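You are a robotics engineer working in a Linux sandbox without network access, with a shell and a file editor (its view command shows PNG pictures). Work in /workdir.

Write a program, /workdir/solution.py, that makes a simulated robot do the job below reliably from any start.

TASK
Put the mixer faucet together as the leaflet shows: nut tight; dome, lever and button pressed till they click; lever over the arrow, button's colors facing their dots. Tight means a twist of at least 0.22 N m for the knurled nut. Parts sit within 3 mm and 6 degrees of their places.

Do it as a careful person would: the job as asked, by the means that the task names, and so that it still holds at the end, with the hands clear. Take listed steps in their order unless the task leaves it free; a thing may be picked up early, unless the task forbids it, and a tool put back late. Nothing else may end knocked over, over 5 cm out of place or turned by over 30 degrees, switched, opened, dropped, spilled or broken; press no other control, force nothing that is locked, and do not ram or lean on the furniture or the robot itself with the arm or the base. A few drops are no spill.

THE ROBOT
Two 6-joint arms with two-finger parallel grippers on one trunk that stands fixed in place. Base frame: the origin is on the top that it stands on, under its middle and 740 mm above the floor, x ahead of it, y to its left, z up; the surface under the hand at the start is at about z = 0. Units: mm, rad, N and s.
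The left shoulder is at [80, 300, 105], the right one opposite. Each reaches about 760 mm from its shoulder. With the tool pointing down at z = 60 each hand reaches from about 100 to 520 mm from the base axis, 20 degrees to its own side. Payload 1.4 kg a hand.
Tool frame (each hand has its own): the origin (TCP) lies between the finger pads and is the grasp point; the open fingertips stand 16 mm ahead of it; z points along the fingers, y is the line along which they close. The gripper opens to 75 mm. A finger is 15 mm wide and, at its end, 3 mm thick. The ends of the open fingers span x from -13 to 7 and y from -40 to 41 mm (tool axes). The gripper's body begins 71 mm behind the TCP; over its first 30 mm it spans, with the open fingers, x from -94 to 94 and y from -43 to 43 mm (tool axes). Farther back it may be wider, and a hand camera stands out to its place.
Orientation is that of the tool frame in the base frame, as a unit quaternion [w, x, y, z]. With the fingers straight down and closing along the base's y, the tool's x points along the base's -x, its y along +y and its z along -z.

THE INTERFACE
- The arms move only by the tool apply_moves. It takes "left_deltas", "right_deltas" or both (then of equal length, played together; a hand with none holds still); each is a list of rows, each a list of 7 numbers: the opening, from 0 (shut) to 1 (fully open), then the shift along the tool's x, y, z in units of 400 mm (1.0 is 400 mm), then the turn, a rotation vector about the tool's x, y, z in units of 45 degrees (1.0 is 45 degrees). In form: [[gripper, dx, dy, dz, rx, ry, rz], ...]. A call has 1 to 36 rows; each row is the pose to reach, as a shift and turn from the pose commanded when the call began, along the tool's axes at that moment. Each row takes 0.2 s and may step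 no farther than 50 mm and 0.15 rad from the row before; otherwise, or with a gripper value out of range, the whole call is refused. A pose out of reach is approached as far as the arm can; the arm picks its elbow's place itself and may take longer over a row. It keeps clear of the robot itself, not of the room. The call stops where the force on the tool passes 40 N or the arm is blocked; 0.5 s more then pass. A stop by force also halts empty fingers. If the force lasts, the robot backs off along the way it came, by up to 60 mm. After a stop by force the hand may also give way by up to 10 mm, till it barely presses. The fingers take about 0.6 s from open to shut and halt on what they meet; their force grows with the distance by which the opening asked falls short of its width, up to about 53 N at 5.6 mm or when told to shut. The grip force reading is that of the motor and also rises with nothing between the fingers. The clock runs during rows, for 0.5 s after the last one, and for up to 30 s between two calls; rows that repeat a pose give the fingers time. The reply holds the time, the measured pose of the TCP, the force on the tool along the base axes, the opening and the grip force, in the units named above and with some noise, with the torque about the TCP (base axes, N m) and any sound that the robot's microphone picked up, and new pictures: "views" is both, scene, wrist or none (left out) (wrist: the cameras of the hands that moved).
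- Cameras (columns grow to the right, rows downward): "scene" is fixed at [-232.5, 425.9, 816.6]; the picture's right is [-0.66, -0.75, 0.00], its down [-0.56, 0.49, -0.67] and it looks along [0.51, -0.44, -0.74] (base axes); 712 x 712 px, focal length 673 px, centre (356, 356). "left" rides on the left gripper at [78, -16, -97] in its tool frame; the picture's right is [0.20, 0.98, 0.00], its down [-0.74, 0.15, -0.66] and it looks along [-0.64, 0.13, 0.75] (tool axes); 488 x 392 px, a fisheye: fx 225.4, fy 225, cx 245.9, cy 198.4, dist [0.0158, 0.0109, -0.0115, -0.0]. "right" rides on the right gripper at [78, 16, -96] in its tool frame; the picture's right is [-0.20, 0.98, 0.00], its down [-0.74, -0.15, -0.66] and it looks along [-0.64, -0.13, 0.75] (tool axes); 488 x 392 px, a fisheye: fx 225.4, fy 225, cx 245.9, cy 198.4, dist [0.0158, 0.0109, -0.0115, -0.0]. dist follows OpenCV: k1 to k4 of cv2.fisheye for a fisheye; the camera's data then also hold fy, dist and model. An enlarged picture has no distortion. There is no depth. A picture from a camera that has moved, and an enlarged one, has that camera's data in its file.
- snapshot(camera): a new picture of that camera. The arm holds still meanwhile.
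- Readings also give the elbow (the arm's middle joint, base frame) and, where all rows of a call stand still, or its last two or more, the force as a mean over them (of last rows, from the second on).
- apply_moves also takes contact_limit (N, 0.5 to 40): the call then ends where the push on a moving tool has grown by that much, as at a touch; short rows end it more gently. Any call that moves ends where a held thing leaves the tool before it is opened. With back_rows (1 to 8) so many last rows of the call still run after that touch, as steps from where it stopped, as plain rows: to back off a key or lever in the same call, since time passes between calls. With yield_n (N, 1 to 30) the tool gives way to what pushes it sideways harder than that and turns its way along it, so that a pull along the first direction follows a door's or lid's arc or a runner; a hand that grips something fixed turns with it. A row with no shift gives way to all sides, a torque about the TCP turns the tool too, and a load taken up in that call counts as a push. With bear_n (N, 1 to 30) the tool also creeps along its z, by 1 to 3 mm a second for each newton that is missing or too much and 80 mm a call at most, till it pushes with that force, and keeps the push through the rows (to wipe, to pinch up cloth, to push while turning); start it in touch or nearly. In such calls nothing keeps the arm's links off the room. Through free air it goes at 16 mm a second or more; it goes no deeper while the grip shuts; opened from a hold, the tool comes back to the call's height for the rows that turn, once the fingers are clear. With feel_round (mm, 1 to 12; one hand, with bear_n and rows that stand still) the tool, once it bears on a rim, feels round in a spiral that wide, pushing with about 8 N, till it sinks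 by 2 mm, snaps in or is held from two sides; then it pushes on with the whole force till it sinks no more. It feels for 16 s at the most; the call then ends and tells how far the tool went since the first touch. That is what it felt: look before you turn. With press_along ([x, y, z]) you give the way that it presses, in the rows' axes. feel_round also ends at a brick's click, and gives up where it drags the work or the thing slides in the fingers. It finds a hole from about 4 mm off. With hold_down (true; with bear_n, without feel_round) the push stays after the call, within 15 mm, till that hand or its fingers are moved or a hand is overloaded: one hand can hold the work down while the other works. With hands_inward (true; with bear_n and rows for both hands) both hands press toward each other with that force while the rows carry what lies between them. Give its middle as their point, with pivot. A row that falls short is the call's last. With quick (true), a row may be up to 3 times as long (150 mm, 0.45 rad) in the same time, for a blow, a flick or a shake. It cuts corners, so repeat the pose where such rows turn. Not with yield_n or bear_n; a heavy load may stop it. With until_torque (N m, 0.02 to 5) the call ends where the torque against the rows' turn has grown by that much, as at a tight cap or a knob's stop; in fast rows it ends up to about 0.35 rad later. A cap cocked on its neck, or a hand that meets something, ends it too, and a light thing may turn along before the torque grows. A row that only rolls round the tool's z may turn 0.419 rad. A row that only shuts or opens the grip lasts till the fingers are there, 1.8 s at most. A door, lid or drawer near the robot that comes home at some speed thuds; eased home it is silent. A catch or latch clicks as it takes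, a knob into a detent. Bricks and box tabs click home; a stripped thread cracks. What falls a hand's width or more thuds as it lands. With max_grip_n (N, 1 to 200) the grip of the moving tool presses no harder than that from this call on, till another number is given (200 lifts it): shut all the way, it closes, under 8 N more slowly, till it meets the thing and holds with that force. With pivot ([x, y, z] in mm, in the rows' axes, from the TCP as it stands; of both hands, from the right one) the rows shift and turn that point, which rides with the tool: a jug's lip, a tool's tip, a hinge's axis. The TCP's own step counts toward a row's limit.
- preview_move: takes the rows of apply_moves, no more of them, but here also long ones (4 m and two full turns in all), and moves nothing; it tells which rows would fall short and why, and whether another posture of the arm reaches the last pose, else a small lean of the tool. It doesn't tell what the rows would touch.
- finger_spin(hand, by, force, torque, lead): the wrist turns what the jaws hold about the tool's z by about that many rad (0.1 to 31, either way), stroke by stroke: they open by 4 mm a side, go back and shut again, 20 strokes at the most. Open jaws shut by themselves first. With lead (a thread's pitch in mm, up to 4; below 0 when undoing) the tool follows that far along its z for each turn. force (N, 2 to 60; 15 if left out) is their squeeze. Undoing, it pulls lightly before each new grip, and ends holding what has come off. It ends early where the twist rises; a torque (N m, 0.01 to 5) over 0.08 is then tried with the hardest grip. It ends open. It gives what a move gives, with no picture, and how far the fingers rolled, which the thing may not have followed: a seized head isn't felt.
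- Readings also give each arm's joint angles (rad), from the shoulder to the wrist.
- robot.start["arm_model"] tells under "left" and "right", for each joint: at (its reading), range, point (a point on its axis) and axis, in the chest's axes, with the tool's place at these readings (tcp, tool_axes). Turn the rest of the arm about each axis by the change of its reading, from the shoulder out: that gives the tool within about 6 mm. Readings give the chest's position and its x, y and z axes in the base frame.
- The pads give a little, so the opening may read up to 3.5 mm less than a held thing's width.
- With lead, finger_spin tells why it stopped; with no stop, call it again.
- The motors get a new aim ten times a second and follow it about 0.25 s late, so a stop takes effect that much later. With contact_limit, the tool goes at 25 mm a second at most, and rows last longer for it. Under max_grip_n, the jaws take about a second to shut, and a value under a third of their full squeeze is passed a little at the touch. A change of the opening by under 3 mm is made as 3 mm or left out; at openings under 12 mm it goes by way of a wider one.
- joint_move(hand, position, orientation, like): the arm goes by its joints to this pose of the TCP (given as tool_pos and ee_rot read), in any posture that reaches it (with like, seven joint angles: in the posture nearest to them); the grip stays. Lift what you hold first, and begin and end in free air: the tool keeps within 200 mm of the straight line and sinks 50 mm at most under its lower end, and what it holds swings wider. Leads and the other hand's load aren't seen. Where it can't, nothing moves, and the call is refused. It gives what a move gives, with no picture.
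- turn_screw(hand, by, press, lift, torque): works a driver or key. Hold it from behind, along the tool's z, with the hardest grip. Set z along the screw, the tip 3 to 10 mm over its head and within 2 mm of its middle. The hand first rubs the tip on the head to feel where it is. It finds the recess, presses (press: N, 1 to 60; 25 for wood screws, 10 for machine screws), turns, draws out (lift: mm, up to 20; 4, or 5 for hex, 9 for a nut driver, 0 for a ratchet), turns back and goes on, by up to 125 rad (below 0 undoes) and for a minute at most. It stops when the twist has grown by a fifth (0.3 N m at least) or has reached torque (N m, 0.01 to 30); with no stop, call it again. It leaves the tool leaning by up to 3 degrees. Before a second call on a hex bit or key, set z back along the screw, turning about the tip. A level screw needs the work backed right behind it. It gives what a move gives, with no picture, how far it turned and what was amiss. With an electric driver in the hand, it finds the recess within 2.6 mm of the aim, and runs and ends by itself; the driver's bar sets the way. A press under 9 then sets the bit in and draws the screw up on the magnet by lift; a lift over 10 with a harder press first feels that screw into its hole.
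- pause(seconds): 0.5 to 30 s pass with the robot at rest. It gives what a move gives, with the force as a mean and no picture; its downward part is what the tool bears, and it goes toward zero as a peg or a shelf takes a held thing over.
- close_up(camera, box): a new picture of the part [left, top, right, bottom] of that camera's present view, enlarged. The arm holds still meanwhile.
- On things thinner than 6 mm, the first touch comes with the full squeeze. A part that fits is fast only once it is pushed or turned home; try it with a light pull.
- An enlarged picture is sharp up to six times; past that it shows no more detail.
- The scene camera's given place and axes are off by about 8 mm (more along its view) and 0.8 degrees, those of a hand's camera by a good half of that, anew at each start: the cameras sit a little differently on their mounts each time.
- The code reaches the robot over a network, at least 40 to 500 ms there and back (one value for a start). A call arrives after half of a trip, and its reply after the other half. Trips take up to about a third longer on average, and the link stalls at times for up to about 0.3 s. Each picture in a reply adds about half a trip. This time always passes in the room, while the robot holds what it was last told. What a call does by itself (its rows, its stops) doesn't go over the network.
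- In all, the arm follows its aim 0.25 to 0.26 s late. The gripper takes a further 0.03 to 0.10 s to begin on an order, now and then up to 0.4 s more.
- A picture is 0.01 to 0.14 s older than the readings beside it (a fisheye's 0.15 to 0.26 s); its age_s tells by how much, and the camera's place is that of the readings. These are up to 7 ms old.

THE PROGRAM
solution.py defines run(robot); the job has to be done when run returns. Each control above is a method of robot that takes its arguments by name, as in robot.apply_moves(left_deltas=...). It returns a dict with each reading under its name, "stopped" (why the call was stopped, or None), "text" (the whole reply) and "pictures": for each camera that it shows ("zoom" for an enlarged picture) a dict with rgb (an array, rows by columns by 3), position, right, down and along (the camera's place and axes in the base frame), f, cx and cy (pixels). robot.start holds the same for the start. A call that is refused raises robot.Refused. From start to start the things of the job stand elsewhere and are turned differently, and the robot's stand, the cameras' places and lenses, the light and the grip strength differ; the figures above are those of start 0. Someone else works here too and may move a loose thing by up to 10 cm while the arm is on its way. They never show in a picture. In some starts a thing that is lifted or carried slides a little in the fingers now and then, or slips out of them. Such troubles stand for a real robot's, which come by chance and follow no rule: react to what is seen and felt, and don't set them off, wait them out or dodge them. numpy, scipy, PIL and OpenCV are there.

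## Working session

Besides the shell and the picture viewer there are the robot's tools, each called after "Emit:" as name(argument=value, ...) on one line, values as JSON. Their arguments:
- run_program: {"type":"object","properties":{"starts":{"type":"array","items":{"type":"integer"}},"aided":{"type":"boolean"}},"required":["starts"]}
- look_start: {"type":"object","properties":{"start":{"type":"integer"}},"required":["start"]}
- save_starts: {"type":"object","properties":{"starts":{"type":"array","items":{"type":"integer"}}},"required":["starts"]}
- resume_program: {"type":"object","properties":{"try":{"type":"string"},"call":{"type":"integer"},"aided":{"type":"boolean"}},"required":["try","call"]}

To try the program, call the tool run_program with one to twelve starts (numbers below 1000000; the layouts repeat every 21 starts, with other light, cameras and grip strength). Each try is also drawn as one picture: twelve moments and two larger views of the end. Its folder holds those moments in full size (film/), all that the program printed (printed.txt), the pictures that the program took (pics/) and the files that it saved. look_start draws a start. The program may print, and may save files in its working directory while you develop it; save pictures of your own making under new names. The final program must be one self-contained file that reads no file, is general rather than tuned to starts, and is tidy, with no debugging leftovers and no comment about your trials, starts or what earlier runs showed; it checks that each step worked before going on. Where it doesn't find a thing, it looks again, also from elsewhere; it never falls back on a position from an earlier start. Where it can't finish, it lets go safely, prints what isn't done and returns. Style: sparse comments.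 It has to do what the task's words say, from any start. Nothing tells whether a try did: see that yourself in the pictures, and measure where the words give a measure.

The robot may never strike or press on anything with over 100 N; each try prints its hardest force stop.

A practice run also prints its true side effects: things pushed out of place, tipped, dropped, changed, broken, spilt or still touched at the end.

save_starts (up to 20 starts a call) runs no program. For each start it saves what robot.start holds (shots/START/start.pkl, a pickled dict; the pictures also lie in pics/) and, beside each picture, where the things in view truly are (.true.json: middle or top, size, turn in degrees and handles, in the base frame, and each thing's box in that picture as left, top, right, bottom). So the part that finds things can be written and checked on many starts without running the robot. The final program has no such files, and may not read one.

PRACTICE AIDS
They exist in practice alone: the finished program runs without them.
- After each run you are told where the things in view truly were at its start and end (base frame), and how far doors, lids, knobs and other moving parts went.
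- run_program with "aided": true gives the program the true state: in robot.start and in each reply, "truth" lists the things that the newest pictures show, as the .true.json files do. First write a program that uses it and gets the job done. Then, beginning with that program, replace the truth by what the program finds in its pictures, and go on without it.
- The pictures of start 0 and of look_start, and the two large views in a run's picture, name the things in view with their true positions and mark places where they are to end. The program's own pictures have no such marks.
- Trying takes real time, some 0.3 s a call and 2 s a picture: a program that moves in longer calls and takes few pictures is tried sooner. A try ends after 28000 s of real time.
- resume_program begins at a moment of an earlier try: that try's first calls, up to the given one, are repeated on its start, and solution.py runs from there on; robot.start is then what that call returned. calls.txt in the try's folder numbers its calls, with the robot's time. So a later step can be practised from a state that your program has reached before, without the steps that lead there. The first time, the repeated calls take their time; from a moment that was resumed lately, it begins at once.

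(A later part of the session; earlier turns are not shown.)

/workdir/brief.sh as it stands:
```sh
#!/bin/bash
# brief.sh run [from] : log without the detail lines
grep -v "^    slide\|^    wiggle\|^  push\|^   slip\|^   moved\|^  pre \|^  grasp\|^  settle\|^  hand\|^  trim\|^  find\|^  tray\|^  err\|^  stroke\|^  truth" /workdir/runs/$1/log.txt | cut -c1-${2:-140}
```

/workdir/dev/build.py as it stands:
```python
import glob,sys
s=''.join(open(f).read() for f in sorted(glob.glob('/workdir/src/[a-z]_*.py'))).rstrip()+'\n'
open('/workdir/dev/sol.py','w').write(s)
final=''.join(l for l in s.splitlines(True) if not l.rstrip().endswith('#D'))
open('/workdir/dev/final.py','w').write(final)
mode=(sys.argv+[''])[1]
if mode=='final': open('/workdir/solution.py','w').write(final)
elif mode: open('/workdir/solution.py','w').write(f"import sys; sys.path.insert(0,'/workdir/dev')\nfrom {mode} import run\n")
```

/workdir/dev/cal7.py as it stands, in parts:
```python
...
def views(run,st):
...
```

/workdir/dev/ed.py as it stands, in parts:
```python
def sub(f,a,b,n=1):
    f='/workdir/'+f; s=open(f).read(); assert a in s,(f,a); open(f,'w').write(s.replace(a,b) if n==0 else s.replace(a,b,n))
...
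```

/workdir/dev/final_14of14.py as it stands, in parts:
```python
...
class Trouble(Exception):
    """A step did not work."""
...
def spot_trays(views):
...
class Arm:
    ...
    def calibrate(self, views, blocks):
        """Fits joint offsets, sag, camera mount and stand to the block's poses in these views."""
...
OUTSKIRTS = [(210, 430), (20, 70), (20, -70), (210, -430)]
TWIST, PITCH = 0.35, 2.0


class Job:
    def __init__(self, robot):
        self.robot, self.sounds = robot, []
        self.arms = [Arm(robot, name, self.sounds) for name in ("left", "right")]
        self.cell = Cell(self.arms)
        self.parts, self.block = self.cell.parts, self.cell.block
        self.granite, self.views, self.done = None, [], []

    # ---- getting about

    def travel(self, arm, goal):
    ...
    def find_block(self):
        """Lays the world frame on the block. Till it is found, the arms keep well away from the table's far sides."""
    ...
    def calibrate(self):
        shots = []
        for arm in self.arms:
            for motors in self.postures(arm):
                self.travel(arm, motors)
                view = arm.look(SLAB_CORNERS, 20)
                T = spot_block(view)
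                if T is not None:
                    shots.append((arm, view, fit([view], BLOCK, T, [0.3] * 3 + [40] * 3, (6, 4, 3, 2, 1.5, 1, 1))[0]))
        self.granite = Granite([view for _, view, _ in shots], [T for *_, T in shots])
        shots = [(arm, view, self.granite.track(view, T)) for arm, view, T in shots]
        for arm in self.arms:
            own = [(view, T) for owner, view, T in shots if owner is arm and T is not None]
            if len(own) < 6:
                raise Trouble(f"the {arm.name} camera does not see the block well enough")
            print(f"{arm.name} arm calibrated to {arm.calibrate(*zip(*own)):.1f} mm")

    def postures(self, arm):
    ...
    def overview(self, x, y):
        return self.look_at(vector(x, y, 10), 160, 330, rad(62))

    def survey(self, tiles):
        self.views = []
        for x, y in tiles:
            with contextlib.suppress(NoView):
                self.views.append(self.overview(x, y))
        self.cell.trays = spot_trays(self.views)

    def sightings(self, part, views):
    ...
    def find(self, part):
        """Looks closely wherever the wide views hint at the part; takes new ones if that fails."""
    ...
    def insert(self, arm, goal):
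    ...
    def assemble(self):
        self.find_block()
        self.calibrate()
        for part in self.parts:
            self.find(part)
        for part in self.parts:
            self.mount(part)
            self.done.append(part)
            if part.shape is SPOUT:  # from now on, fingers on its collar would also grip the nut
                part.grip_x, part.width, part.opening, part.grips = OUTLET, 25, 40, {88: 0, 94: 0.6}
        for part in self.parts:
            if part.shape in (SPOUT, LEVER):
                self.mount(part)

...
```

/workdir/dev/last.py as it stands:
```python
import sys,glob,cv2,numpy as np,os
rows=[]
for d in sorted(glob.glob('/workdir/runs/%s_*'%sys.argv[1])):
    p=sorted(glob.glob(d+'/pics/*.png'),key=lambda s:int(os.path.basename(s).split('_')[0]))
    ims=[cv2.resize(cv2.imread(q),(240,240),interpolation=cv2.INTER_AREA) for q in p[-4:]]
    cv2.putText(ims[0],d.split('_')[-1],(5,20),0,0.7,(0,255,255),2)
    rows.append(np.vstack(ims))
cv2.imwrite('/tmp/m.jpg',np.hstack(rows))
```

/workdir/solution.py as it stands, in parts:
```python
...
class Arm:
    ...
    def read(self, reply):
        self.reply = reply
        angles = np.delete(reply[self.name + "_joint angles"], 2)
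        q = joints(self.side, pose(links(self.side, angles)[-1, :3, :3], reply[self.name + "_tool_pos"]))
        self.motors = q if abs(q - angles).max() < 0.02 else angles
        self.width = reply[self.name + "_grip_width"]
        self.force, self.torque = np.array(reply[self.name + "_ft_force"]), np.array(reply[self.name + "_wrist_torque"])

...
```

```bash
cd /workdir/dev; cat > /tmp/e1.py <<'E'
import sys; sys.path.insert(0,'/workdir/dev')
from ed import *
f='src/f_job.py'
sub(f,'''            if len(own) < 6:
                raise Trouble(f"the {arm.name} camera does not see the block well enough")
            print(f"{arm.name} arm calibrated to {arm.calibrate(*zip(*own)):.1f} mm")
''','''            if len(own) < 6 or arm.calibrate(*zip(*own)) > 3:
                raise Trouble(f"the {arm.name} camera does not see the block well enough")
''')
sub(f,'''        self.views = []
        for x, y in tiles:
            with contextlib.suppress(NoView):
                self.views.append(self.overview(x, y))
        self.cell.trays = spot_trays(self.views)
''','''        views = []
        for x, y in tiles:
            with contextlib.suppress(NoView):
                views.append(self.overview(x, y))
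        self.views, self.cell.trays = views, spot_trays(views)
''')
sub(f,'''TWIST, PITCH = 0.35, 2.0

''','''TWIST, PITCH = 0.35, 2.0


def insist(step, *arguments):
    """Tries a step up to three times."""
    for _ in range(2):
        try:
            return step(*arguments)
        except (Trouble, ValueError) as trouble:
            print(f"Trying again: {trouble}")
    return step(*arguments)

''')
sub(f,'''        self.find_block()
        self.calibrate()
''','''        insist(self.find_block)
        insist(self.calibrate)
''')
sub(f,'''        for part in self.parts:
            self.find(part)
''','''        for part in self.parts:
            insist(self.find, part)
''')
E
cd /workdir; python3 /tmp/e1.py; cd dev; python3 build.py full; diff final.py final_14of14.py; cat /workdir/solution.py
```

```text
1315,1324d1314
< def insist(step, *arguments):
<     """Tries a step up to three times."""
<     for _ in range(2):
<         try:
<             return step(*arguments)
<         except (Trouble, ValueError) as trouble:
<             print(f"Trying again: {trouble}")
<     return step(*arguments)
< 
< 
1392c1382
<             if len(own) < 6 or arm.calibrate(*zip(*own)) > 3:
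---
>             if len(own) < 6:
1393a1384
>             print(f"{arm.name} arm calibrated to {arm.calibrate(*zip(*own)):.1f} mm")
1414c1405
<         views = []
---
>         self.views = []
1417,1418c1408,1409
<                 views.append(self.overview(x, y))
<         self.views, self.cell.trays = views, spot_trays(views)
---
>                 self.views.append(self.overview(x, y))
>         self.cell.trays = spot_trays(self.views)
1831,1832c1822,1823
<         insist(self.find_block)
<         insist(self.calibrate)
---
>         self.find_block()
>         self.calibrate()
1834c1825
<             insist(self.find, part)
---
>             self.find(part)
import sys; sys.path.insert(0,'/workdir/dev')
from full import run
```

Emit:
run_program(starts=[32], aided=true)

```text
start 32: the program ran to its end; ended at 1135 s after 606 calls; force stops 0; side effects: none; picture: runs/055_start32/film.png
truly, at the start (base frame, mm): foot ring middle [191.0, 238.0, 6.0], turned 64.0 degrees; glide ring middle [282.0, 185.0, 15.0], turned -89.0 degrees; glide ring middle [283.0, 97.0, 15.0], turned -89.0 degrees; swivel spout middle [367.0, 114.0, 57.0], turned -179.0 degrees; valve cartridge middle [337.0, -415.0, 42.0], turned -2.0 degrees; knurled nut middle [374.0, -499.0, 18.0], turned -94.0 degrees; dome cover middle [369.0, -587.0, 13.0], turned -94.0 degrees; faucet lever middle [176.0, -557.0, 9.0], turned 7.0 degrees; hot and cold button middle [227.0, -431.0, 7.0], turned 62.0 degrees; parts tray middle [332.0, -496.0, 11.0], turned -94.0 degrees; parts tray middle [325.0, 98.0, 37.0], turned -89.0 degrees; leaflet middle [563.0, -55.0, 133.0], turned -95.0 degrees; faucet block middle [315.0, -163.0, 61.0], turned -90.0 degrees
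truly, at the end (base frame, mm): foot ring middle [315.0, -163.0, 38.0], turned 12.0 degrees; glide ring middle [315.0, -163.0, 101.0], turned -89.0 degrees; glide ring middle [315.0, -163.0, 46.0], turned -55.0 degrees; swivel spout middle [255.0, -163.0, 100.0], turned -90.0 degrees; knurled nut middle [315.0, -163.0, 118.0], turned -69.0 degrees; dome cover middle [315.0, -163.0, 134.0], turned -20.0 degrees; faucet lever middle [277.0, -163.0, 159.0], turned -90.0 degrees; hot and cold button middle [315.0, -163.0, 174.0], turned -90.0 degrees; parts tray middle [332.0, -496.0, 11.0], turned -94.0 degrees; faucet block middle [315.0, -163.0, 61.0], turned -90.0 degrees; parts tray middle [325.0, 98.0, 37.0], turned -89.0 degrees
```

```bash
cd /workdir; ./brief.sh 055_start32 170 | head -60; tail -2 runs/055_start32/log.txt
```

```text
== CKPT call 46 t=108.4 real=223 wait=214 pics=22 rss=330 calibrated
   weigh 0.84 [0.84] [ 0.19 -0.11 -0.23] [-0.04 -0.1  -4.01]
   weigh 0.63 [0.62] [-0.1  -0.33  0.41] [  0.1    0.03 -14.55]
   weigh 0.85 [0.86] [-1.45  1.7   2.62] [ 0.91  0.55 30.45]
   weigh 0.76 [0.75] [ 0.23 -0.06  0.26] [-0.16 -0.13  0.09]
   weigh 0.87 [0.86] [0.93 0.51 1.28] [ 0.07 -0.6  21.97]
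   weigh 0.87 [0.78] [-0.24 -0.29 -1.2 ] [ 0.05 -0.14 82.23]
   weigh 0.74 [0.73] [0.35 0.09 0.41] [  0.12  -0.07 -10.64]
   weigh 0.71 [0.7] [-0.19 -0.3   0.41] [-0.01  0.12  3.17]
   weigh 0.76 [0.63] [ 6.68 -0.74  5.31] [-1.52 -1.23 -0.12]
   weigh 0.38 [0.43] [13.97 15.2   0.14] [ 0.14 -0.65 -4.84]
   weigh 0.53 [0.53] [-0.14  0.16  0.08] [ 0.87  0.13 -0.18]
   weigh 0.86 [0.87] [-0.3   0.08 -0.43] [-0.4   0.01  0.17]
   weigh 0.53 [0.62] [ 4.13  2.48 13.92] [ -16.4  -173.57   34.86]
== CKPT call 93 t=293.9 real=634 wait=575 pics=40 rss=392 found
foot ring right 2.7 spare 15 h 4.0 [ 0.  0. 45.] yaw 80.0 tilt 0.0 lean 43.0
   weigh 0.76 [0.76] [0.02 0.09 0.02] [ 0.01 -0.01 -0.01]
== CKPT call 109 t=320.0 real=692 wait=631 pics=44 rss=392 hover foot ring
   weigh 0.8 [0.79] [-0.01 -0.11 -0.02] [-0.01 -0.   -0.07]
   weigh 0.67 [0.67, 0.67] [ 0.06 -0.24 -0.14] [-0.08 -0.05  1.57]
  seat #18 foot ring: [ 0.02  0.24 33.7 ] yaw 80.8 tilt 0.5 score 0.67
== CKPT call 133 t=350.2 real=774 wait=711 pics=48 rss=392 done foot ring
lower glide ring right 2.7 spare 15 h -1.0 [ 0.   0.  56.5] yaw 160.0 tilt 0.0 lean 29.0
   weigh 0.6 [0.6] [-0.08 -0.07 -0.06] [-0.01  0.    0.09]
== CKPT call 152 t=376.3 real=839 wait=771 pics=52 rss=396 hover lower glide ring
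   weigh 0.67 [0.63] [-0.71 -0.64 -0.37] [-0.34  0.28  0.17]
   weigh 0.71 [0.72, 0.73] [0.19 0.07 0.11] [-0.06 -0.07 -3.98]
  seat #24 lower glide ring: [-0.12  0.53 44.82] yaw 158.0 tilt 0.2 score 0.71
== CKPT call 171 t=400.9 real=903 wait=834 pics=56 rss=396 done lower glide ring
spout left 3.3 spare 15 h 18.0 [-0. -0. 48.] yaw 0.0 tilt 0.0 lean 36.0
   weigh 0.75 [0.76] [-0.24 -0.16  0.02] [-0.24  0.19  2.74]
spout left 3.0 spare 15 h 14.0 [ 0.  0. 48.] yaw -15.0 tilt 0.0 lean 32.0
   weigh 0.77 [0.8] [ 0.34 -0.03 -0.09] [ 0.   -0.08  0.74]
spout left 3.0 spare 15 h 14.0 [ 0.  0. 48.] yaw -15.0 tilt 0.0 lean 32.0
   weigh 0.71 [0.72] [ 0.52 -0.43 -0.16] [-0.86 -0.14  5.41]
== CKPT call 198 t=445.4 real=1038 wait=961 pics=62 rss=396 hover spout
   weigh 0.75 [0.74] [-0.15  0.34 -0.  ] [ 0.54  0.06 -0.16]
   weigh 0.74 [0.77, 0.73] [-0.65  0.62  0.43] [ 0.35  0.03 -0.23]
  seat #32 spout: [ 0.2  0.  49.1] yaw -22.9 tilt 1.8 score 0.74
   weigh 0.51 [0.78, 0.71] [-0.75 -0.27  1.64] [ 0.38 -1.06 -6.88]
  seat #36 spout: [-0.39  0.46 49.55] yaw -0.1 tilt 1.9 score 0.78
== CKPT call 243 t=512.8 real=1251 wait=1164 pics=71 rss=431 done spout
upper glide ring right 3.9 spare 15 h 0.0 [  0.   0. 107.] yaw -120.0 tilt 0.0 lean 29.0
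   weigh 0.68 [0.7] [ 0.32 -0.44  0.27] [-0.12 -0.12 -0.39]
== CKPT call 263 t=542.5 real=1302 wait=1211 pics=75 rss=431 hover upper glide ring
   weigh 0.68 [0.71] [ 0.34 -0.4   0.23] [-0.16 -0.16 -0.27]
   weigh 0.74 [0.74, 0.37] [-0.1   0.1  -0.13] [-0.12  0.06  0.  ]
  seat #42 upper glide ring: [ 0.01  0.21 99.63] yaw -116.6 tilt 0.9 score 0.74
== CKPT call 284 t=567.6 real=1378 wait=1284 pics=79 rss=431 done upper glide ring
cartridge right 4.3 spare 15 h 44.0 [ 0.  0. 85.] yaw 0.0 tilt 0.0 lean 29.0
   weigh 0.72 [0.72] [ 0.15 -0.18 -0.17] [-0.02  0.02 -0.08]
== CKPT call 302 t=596.1 real=1453 wait=1355 pics=83 rss=431 hover cartridge
   weigh 0.73 [0.72] [ 0.19 -0.11 -0.33] [0.26 0.16 0.13]
   weigh 0.85 [0.85, 0.82] [-0.3   0.12  0.27] [-0.05  0.03 -0.14]
  seat #48 cartridge: [ 0.17  0.08 84.73] yaw 0.6 tilt 0.5 score 0.85
== CKPT call 320 t=616.7 real=1522 wait=1421 pics=87 rss=431 done cartridge
nut right 2.2 spare 15 h 6.0 [  0.    0.  109.5] yaw -160.0 tilt 0.0 lean 22.0
   weigh 0.68 [0.68] [ 0.05 -0.03  0.02] [-0.06 -0.02 -0.05]
== CKPT call 339 t=644.1 real=1593 wait=1488 pics=91 rss=431 hover nut
   weigh 0.69 [0.69] [ 0.13 -0.02  0.06] [ 0.01 -0.06  0.  ]
The faucet is assembled.
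END 1135.1 2906.3204839229584
```

```bash
cd /workdir/runs/054_start32; python3 - <<'E'
import glob,cv2,os,numpy as np
p=sorted(glob.glob('pics/*.png'),key=lambda s:int(os.path.basename(s).split('_')[0]))
p=[q for q in p if 'zoom' in q]
sel=p[31:37]+p[55:73]
ims=[]
for q in sel:
    im=cv2.resize(cv2.imread(q),(300,300),interpolation=cv2.INTER_AREA); cv2.putText(im,os.path.basename(q)[:3],(5,20),0,0.7,(0,255,255),2); ims.append(im)
cv2.imwrite('/tmp/m.jpg',np.vstack([np.hstack(ims[i:i+6]) for i in range(0,24,6)]))
E
```

```text
(no output)
```

View /tmp/m.jpg

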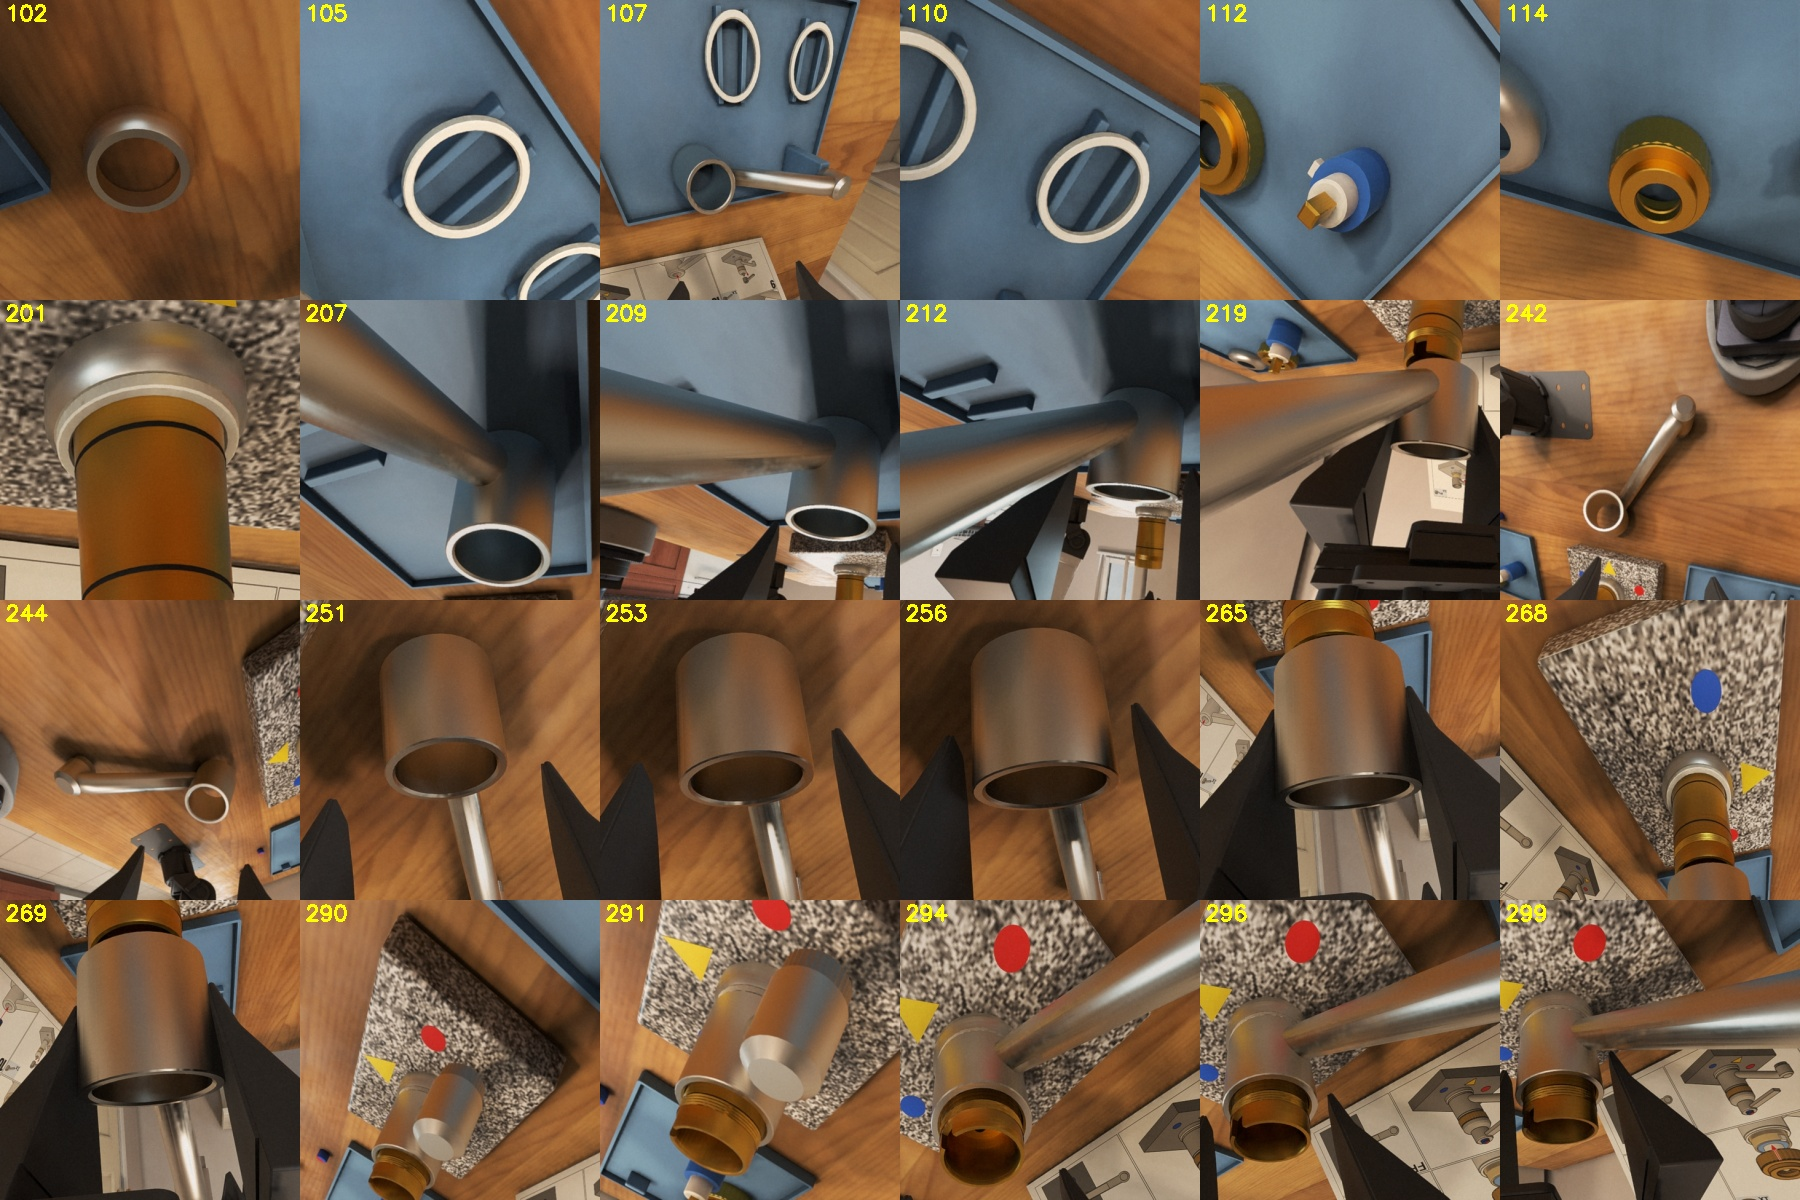

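```bash
cd /workdir/dev; python3 build.py final; cd /workdir; python3 -c "import ast;ast.parse(open('solution.py').read())"; grep -n "open(\|truth\|#D\|print(" solution.py; python3 -m pyflakes solution.py 2>&1 | head
```

```text
1321:            print(f"Trying again: {trouble}")
1816:            print(f"The {part.name} does not click.")
1827:                print(f"{part.name}: {trouble}")
1875:        print("The faucet is assembled.")
1877:        print(f"Stopped: {trouble}. Not mounted:", ", ".join(p.name for p in job.parts if p not in job.done) or "none")
python3.13: No module named pyflakes
```

Emit:
run_program(starts=[39,41,47,52,56,61,84,113], aided=false)

```text
start 39: the program ran to its end; ended at 1098 s after 592 calls; force stops 0; side effects: none; picture: runs/056_start39/film.png
truly, at the start (base frame, mm): foot ring middle [184.0, 129.0, 6.0], turned 57.0 degrees; glide ring middle [281.0, 212.0, 15.0], turned -87.0 degrees; glide ring middle [286.0, 124.0, 15.0], turned -87.0 degrees; swivel spout middle [369.0, 145.0, 57.0], turned -177.0 degrees; valve cartridge middle [328.0, -283.0, 42.0], turned -156.0 degrees; knurled nut middle [362.0, -398.0, 18.0], turned -90.0 degrees; dome cover middle [362.0, -486.0, 13.0], turned -90.0 degrees; faucet lever middle [212.0, -420.0, 12.0], turned 96.0 degrees; hot and cold button middle [251.0, -542.0, 7.0], turned -74.0 degrees; parts tray middle [320.0, -398.0, 11.0], turned -90.0 degrees; parts tray middle [327.0, 127.0, 37.0], turned -87.0 degrees; faucet block middle [315.0, -113.0, 61.0], turned -90.0 degrees; leaflet middle [560.0, -44.0, 133.0], turned -98.0 degrees
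truly, at the end (base frame, mm): glide ring middle [315.0, -114.0, 101.0], turned -150.0 degrees; glide ring middle [315.0, -113.0, 46.0], turned -150.0 degrees; swivel spout middle [255.0, -114.0, 100.0], turned -89.0 degrees; knurled nut middle [315.0, -113.0, 118.0], turned -48.0 degrees; dome cover middle [315.0, -113.0, 134.0], turned -6.0 degrees; faucet lever middle [277.0, -113.0, 159.0], turned -91.0 degrees; hot and cold button middle [315.0, -113.0, 174.0], turned -89.0 degrees; parts tray middle [320.0, -397.0, 11.0], turned -90.0 degrees; parts tray middle [327.0, 127.0, 37.0], turned -87.0 degrees; faucet block middle [315.0, -113.0, 61.0], turned -90.0 degrees
The faucet is assembled.

start 41: the program ran to its end; ended at 1235 s after 603 calls; force stops 0; side effects: none; picture: runs/056_start41/film.png
truly, at the start (base frame, mm): foot ring middle [284.0, 216.0, 10.0], turned -83.0 degrees; glide ring middle [263.0, 391.0, 15.0], turned -83.0 degrees; glide ring middle [274.0, 304.0, 15.0], turned -83.0 degrees; swivel spout middle [371.0, 228.0, 31.0], turned 12.0 degrees; valve cartridge middle [364.0, -242.0, 42.0], turned 130.0 degrees; knurled nut middle [378.0, -309.0, 18.0], turned -91.0 degrees; dome cover middle [376.0, -397.0, 13.0], turned -91.0 degrees; faucet lever middle [291.0, -312.0, 13.0], turned -164.0 degrees; hot and cold button middle [227.0, -414.0, 7.0], turned 118.0 degrees; parts tray middle [336.0, -308.0, 11.0], turned -91.0 degrees; parts tray middle [315.0, 309.0, 37.0], turned -83.0 degrees; leaflet middle [556.0, 55.0, 133.0], turned -95.0 degrees; faucet block middle [315.0, -13.0, 61.0], turned -90.0 degrees
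truly, at the end (base frame, mm): foot ring middle [315.0, -13.0, 38.0], turned -120.0 degrees; glide ring middle [315.0, -13.0, 101.0], turned -91.0 degrees; glide ring middle [315.0, -13.0, 46.0], turned -151.0 degrees; swivel spout middle [255.0, -12.0, 100.0], turned -91.0 degrees; knurled nut middle [315.0, -13.0, 118.0], turned -82.0 degrees; dome cover middle [315.0, -13.0, 134.0], turned -81.0 degrees; faucet lever middle [277.0, -12.0, 159.0], turned -91.0 degrees; hot and cold button middle [315.0, -12.0, 174.0], turned -90.0 degrees; parts tray middle [315.0, 309.0, 37.0], turned -83.0 degrees; parts tray middle [336.0, -308.0, 11.0], turned -91.0 degrees
The faucet is assembled.

start 47: the program ran to its end; ended at 1574 s after 817 calls; force stops 0; side effects: none; picture: runs/056_start47/film.png
truly, at the start (base frame, mm): foot ring middle [184.0, 225.0, 6.0], turned -69.0 degrees; glide ring middle [294.0, 380.0, 15.0], turned -90.0 degrees; glide ring middle [293.0, 292.0, 15.0], turned -90.0 degrees; swivel spout middle [377.0, 307.0, 57.0], turned 180.0 degrees; valve cartridge middle [302.0, -189.0, 42.0], turned 145.0 degrees; knurled nut middle [357.0, -277.0, 18.0], turned -162.0 degrees; dome cover middle [376.0, -400.0, 13.0], turned 89.0 degrees; faucet lever middle [273.0, -371.0, 15.0], turned -70.0 degrees; parts tray middle [335.0, 292.0, 37.0], turned -90.0 degrees; parts tray middle [320.0, -298.0, 11.0], turned -90.0 degrees; leaflet middle [556.0, -89.0, 133.0], turned -79.0 degrees; faucet block middle [315.0, -13.0, 61.0], turned -90.0 degrees
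truly, at the end (base frame, mm): foot ring middle [316.0, -13.0, 38.0], turned -109.0 degrees; glide ring middle [316.0, -13.0, 46.0], turned -139.0 degrees; glide ring middle [315.0, -13.0, 102.0], turned -108.0 degrees; swivel spout middle [255.0, -13.0, 100.0], turned -90.0 degrees; knurled nut middle [315.0, -13.0, 118.0], turned -108.0 degrees; dome cover middle [315.0, -13.0, 134.0], turned 126.0 degrees; faucet lever middle [277.0, -13.0, 159.0], turned -90.0 degrees; hot and cold button middle [315.0, -13.0, 174.0], turned -90.0 degrees; parts tray middle [335.0, 292.0, 37.0], turned -90.0 degrees; parts tray middle [320.0, -298.0, 11.0], turned -90.0 degrees
dome: the dome is no longer there
button: the button does not go on
The faucet is assembled.

start 52: the program ran to its end; ended at 1162 s after 626 calls; force stops 0; side effects: none; picture: runs/056_start52/film.png
truly, at the start (base frame, mm): foot ring middle [137.0, 199.0, 6.0], turned -52.0 degrees; glide ring middle [278.0, 260.0, 15.0], turned -90.0 degrees; glide ring middle [278.0, 172.0, 15.0], turned -90.0 degrees; swivel spout middle [341.0, 52.0, 31.0], turned 65.0 degrees; valve cartridge middle [372.0, -313.0, 42.0], turned -94.0 degrees; knurled nut middle [319.0, -377.0, 18.0], turned -87.0 degrees; dome cover middle [322.0, -472.0, 13.0], turned -48.0 degrees; faucet lever middle [229.0, -450.0, 12.0], turned 23.0 degrees; hot and cold button middle [296.0, -300.0, 11.0], turned 4.0 degrees; parts tray middle [320.0, 172.0, 37.0], turned -90.0 degrees; parts tray middle [325.0, -398.0, 11.0], turned -94.0 degrees; leaflet middle [561.0, -179.0, 133.0], turned -93.0 degrees; faucet block middle [315.0, -113.0, 61.0], turned -90.0 degrees
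truly, at the end (base frame, mm): foot ring middle [315.0, -113.0, 38.0], turned 178.0 degrees; glide ring middle [316.0, -113.0, 46.0], turned 151.0 degrees; glide ring middle [315.0, -113.0, 101.0], turned -136.0 degrees; swivel spout middle [255.0, -113.0, 100.0], turned -90.0 degrees; knurled nut middle [315.0, -113.0, 118.0], turned -60.0 degrees; dome cover middle [315.0, -113.0, 134.0], turned -6.0 degrees; faucet lever middle [278.0, -112.0, 159.0], turned -91.0 degrees; hot and cold button middle [315.0, -113.0, 174.0], turned -91.0 degrees; parts tray middle [326.0, -397.0, 11.0], turned -94.0 degrees; parts tray middle [320.0, 172.0, 37.0], turned -90.0 degrees; faucet block middle [315.0, -113.0, 61.0], turned -90.0 degrees; leaflet middle [561.0, -179.0, 133.0], turned -93.0 degrees
The faucet is assembled.

start 56: the program ran to its end; ended at 1343 s after 776 calls; force stops 0; side effects: none; picture: runs/056_start56/film.png
truly, at the start (base frame, mm): foot ring middle [206.0, 394.0, 6.0], turned 20.0 degrees; glide ring middle [259.0, 469.0, 15.0], turned -73.0 degrees; glide ring middle [285.0, 385.0, 15.0], turned -73.0 degrees; swivel spout middle [380.0, 422.0, 32.0], turned -171.0 degrees; valve cartridge middle [314.0, -161.0, 42.0], turned 86.0 degrees; knurled nut middle [370.0, -211.0, 18.0], turned -93.0 degrees; dome cover middle [370.0, -315.0, 13.0], turned 45.0 degrees; faucet lever middle [122.0, -91.0, 9.0], turned -140.0 degrees; hot and cold button middle [142.0, -178.0, 7.0], turned 3.0 degrees; parts tray middle [325.0, 398.0, 37.0], turned -73.0 degrees; parts tray middle [328.0, -208.0, 11.0], turned -93.0 degrees; faucet block middle [315.0, 87.0, 61.0], turned -90.0 degrees; leaflet middle [573.0, 119.0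, 133.0], turned -86.0 degrees
truly, at the end (base frame, mm): foot ring middle [315.0, 87.0, 38.0], turned 175.0 degrees; glide ring middle [315.0, 88.0, 102.0], turned -123.0 degrees; glide ring middle [315.0, 87.0, 46.0], turned -156.0 degrees; swivel spout middle [255.0, 86.0, 100.0], turned -90.0 degrees; knurled nut middle [315.0, 87.0, 118.0], turned -76.0 degrees; dome cover middle [315.0, 87.0, 134.0], turned 82.0 degrees; faucet lever middle [278.0, 87.0, 159.0], turned -90.0 degrees; hot and cold button middle [315.0, 87.0, 174.0], turned -90.0 degrees; parts tray middle [326.0, 398.0, 37.0], turned -73.0 degrees; parts tray middle [328.0, -209.0, 11.0], turned -93.0 degrees; faucet block middle [315.0, 87.0, 61.0], turned -90.0 degrees
foot ring: the fingers missed the foot ring
The faucet is assembled.

start 61: the program ran to its end; ended at 1495 s after 786 calls; force stops 0; side effects: none; picture: runs/056_start61/film.png
truly, at the start (base frame, mm): foot ring middle [147.0, 71.0, 6.0], turned 91.0 degrees; glide ring middle [281.0, 270.0, 15.0], turned -88.0 degrees; glide ring middle [284.0, 182.0, 15.0], turned -88.0 degrees; swivel spout middle [367.0, 200.0, 57.0], turned -178.0 degrees; valve cartridge middle [336.0, -295.0, 42.0], turned -77.0 degrees; knurled nut middle [378.0, -375.0, 18.0], turned -94.0 degrees; dome cover middle [371.0, -463.0, 13.0], turned -94.0 degrees; faucet lever middle [290.0, -452.0, 19.0], turned 24.0 degrees; hot and cold button middle [227.0, -345.0, 7.0], turned 120.0 degrees; parts tray middle [336.0, -372.0, 11.0], turned -94.0 degrees; parts tray middle [326.0, 183.0, 37.0], turned -88.0 degrees; faucet block middle [315.0, -113.0, 61.0], turned -90.0 degrees; leaflet middle [536.0,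 9.0, 133.0], turned -88.0 degrees
truly, at the end (base frame, mm): foot ring middle [315.0, -113.0, 38.0], turned 156.0 degrees; glide ring middle [315.0, -113.0, 46.0], turned -161.0 degrees; glide ring middle [314.0, -113.0, 101.0], turned -144.0 degrees; swivel spout middle [255.0, -113.0, 100.0], turned -90.0 degrees; knurled nut middle [315.0, -113.0, 118.0], turned -61.0 degrees; dome cover middle [315.0, -113.0, 134.0], turned 11.0 degrees; faucet lever middle [277.0, -113.0, 159.0], turned -91.0 degrees; hot and cold button middle [315.0, -113.0, 174.0], turned -90.0 degrees; parts tray middle [334.0, -373.0, 11.0], turned -95.0 degrees; parts tray middle [326.0, 183.0, 37.0], turned -88.0 degrees; faucet block middle [315.0, -113.0, 61.0], turned -90.0 degrees
foot ring: the foot ring is no longer there
lever: the lever slipped out
lever: the lever slipped out
The faucet is assembled.

start 84: the program ran to its end; ended at 1162 s after 619 calls; force stops 0; side effects: none; picture: runs/056_start84/film.png
truly, at the start (base frame, mm): foot ring middle [277.0, 218.0, 10.0], turned -98.0 degrees; glide ring middle [275.0, 394.0, 15.0], turned -94.0 degrees; glide ring middle [269.0, 307.0, 15.0], turned -94.0 degrees; swivel spout middle [354.0, 316.0, 57.0], turned 176.0 degrees; valve cartridge middle [352.0, -236.0, 42.0], turned -66.0 degrees; knurled nut middle [370.0, -310.0, 18.0], turned -92.0 degrees; dome cover middle [367.0, -398.0, 13.0], turned -92.0 degrees; faucet lever middle [253.0, -414.0, 11.0], turned 70.0 degrees; hot and cold button middle [299.0, -345.0, 11.0], turned -63.0 degrees; parts tray middle [311.0, 304.0, 37.0], turned -94.0 degrees; parts tray middle [328.0, -309.0, 11.0], turned -92.0 degrees; faucet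 block middle [315.0, -13.0, 61.0], turned -90.0 degrees; leaflet middle [572.0, -23.0, 133.0], turned -80.0 degrees
truly, at the end (base frame, mm): foot ring middle [315.0, -13.0, 38.0], turned -151.0 degrees; glide ring middle [315.0, -13.0, 46.0], turned -151.0 degrees; glide ring middle [315.0, -13.0, 101.0], turned -132.0 degrees; swivel spout middle [255.0, -12.0, 100.0], turned -90.0 degrees; knurled nut middle [315.0, -13.0, 118.0], turned -54.0 degrees; dome cover middle [315.0, -13.0, 134.0], turned -72.0 degrees; faucet lever middle [277.0, -13.0, 159.0], turned -91.0 degrees; hot and cold button middle [315.0, -13.0, 174.0], turned -90.0 degrees; parts tray middle [311.0, 304.0, 37.0], turned -94.0 degrees; parts tray middle [327.0, -309.0, 11.0], turned -92.0 degrees
nut: the nut slipped out
lever: the lever slipped out
The faucet is assembled.

start 113: the program ran to its end; ended at 1190 s after 593 calls; force stops 0; side effects: none; picture: runs/056_start113/film.png
truly, at the start (base frame, mm): foot ring middle [148.0, 479.0, 6.0], turned -2.0 degrees; glide ring middle [297.0, 483.0, 15.0], turned -94.0 degrees; glide ring middle [291.0, 396.0, 15.0], turned -94.0 degrees; swivel spout middle [376.0, 405.0, 57.0], turned 176.0 degrees; valve cartridge middle [338.0, -151.0, 42.0], turned -52.0 degrees; knurled nut middle [369.0, -216.0, 18.0], turned -88.0 degrees; dome cover middle [386.0, -318.0, 13.0], turned 34.0 degrees; faucet lever middle [286.0, -271.0, 19.0], turned 2.0 degrees; hot and cold button middle [255.0, -160.0, 11.0], turned 66.0 degrees; parts tray middle [327.0, -217.0, 11.0], turned -88.0 degrees; parts tray middle [333.0, 393.0, 37.0], turned -94.0 degrees; faucet block middle [315.0, 87.0, 61.0], turned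 -90.0 degrees; leaflet middle [553.0, 40.0, 133.0], turned -93.0 degrees
truly, at the end (base frame, mm): foot ring middle [315.0, 87.0, 38.0], turned -8.0 degrees; glide ring middle [315.0, 87.0, 46.0], turned -146.0 degrees; glide ring middle [315.0, 87.0, 101.0], turned -110.0 degrees; swivel spout middle [255.0, 88.0, 100.0], turned -91.0 degrees; knurled nut middle [315.0, 87.0, 118.0], turned -63.0 degrees; dome cover middle [315.0, 87.0, 134.0], turned 6.0 degrees; faucet lever middle [277.0, 87.0, 159.0], turned -90.0 degrees; hot and cold button middle [315.0, 87.0, 174.0], turned -92.0 degrees; parts tray middle [333.0, 393.0, 37.0], turned -94.0 degrees; parts tray middle [327.0, -218.0, 11.0], turned -88.0 degrees; faucet block middle [315.0, 87.0, 61.0], turned -90.0 degrees
The faucet is assembled.
```

```bash
cd /workdir/runs; python3 /workdir/dev/last.py 056; cp /tmp/m.jpg /tmp/end.jpg; python3 - <<'E'
import glob,cv2,os,numpy as np
def pics(d):
    p=sorted(glob.glob(d+'/pics/*.png'),key=lambda s:int(os.path.basename(s).split('_')[0]))
    return [q for q in p if 'zoom' in q]
sel=pics('056_start47')[-28:-4]+pics('056_start56')[39:47]
ims=[]
for q in sel:
    im=cv2.resize(cv2.imread(q),(230,230),interpolation=cv2.INTER_AREA); cv2.putText(im,q.split('/')[0][-2:]+':'+os.path.basename(q)[:3],(5,20),0,0.6,(0,255,255),2); ims.append(im)
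cv2.imwrite('/tmp/m.jpg',np.vstack([np.hstack(ims[i:i+8]) for i in range(0,32,8)]))
E
```

```text
(no output)
```

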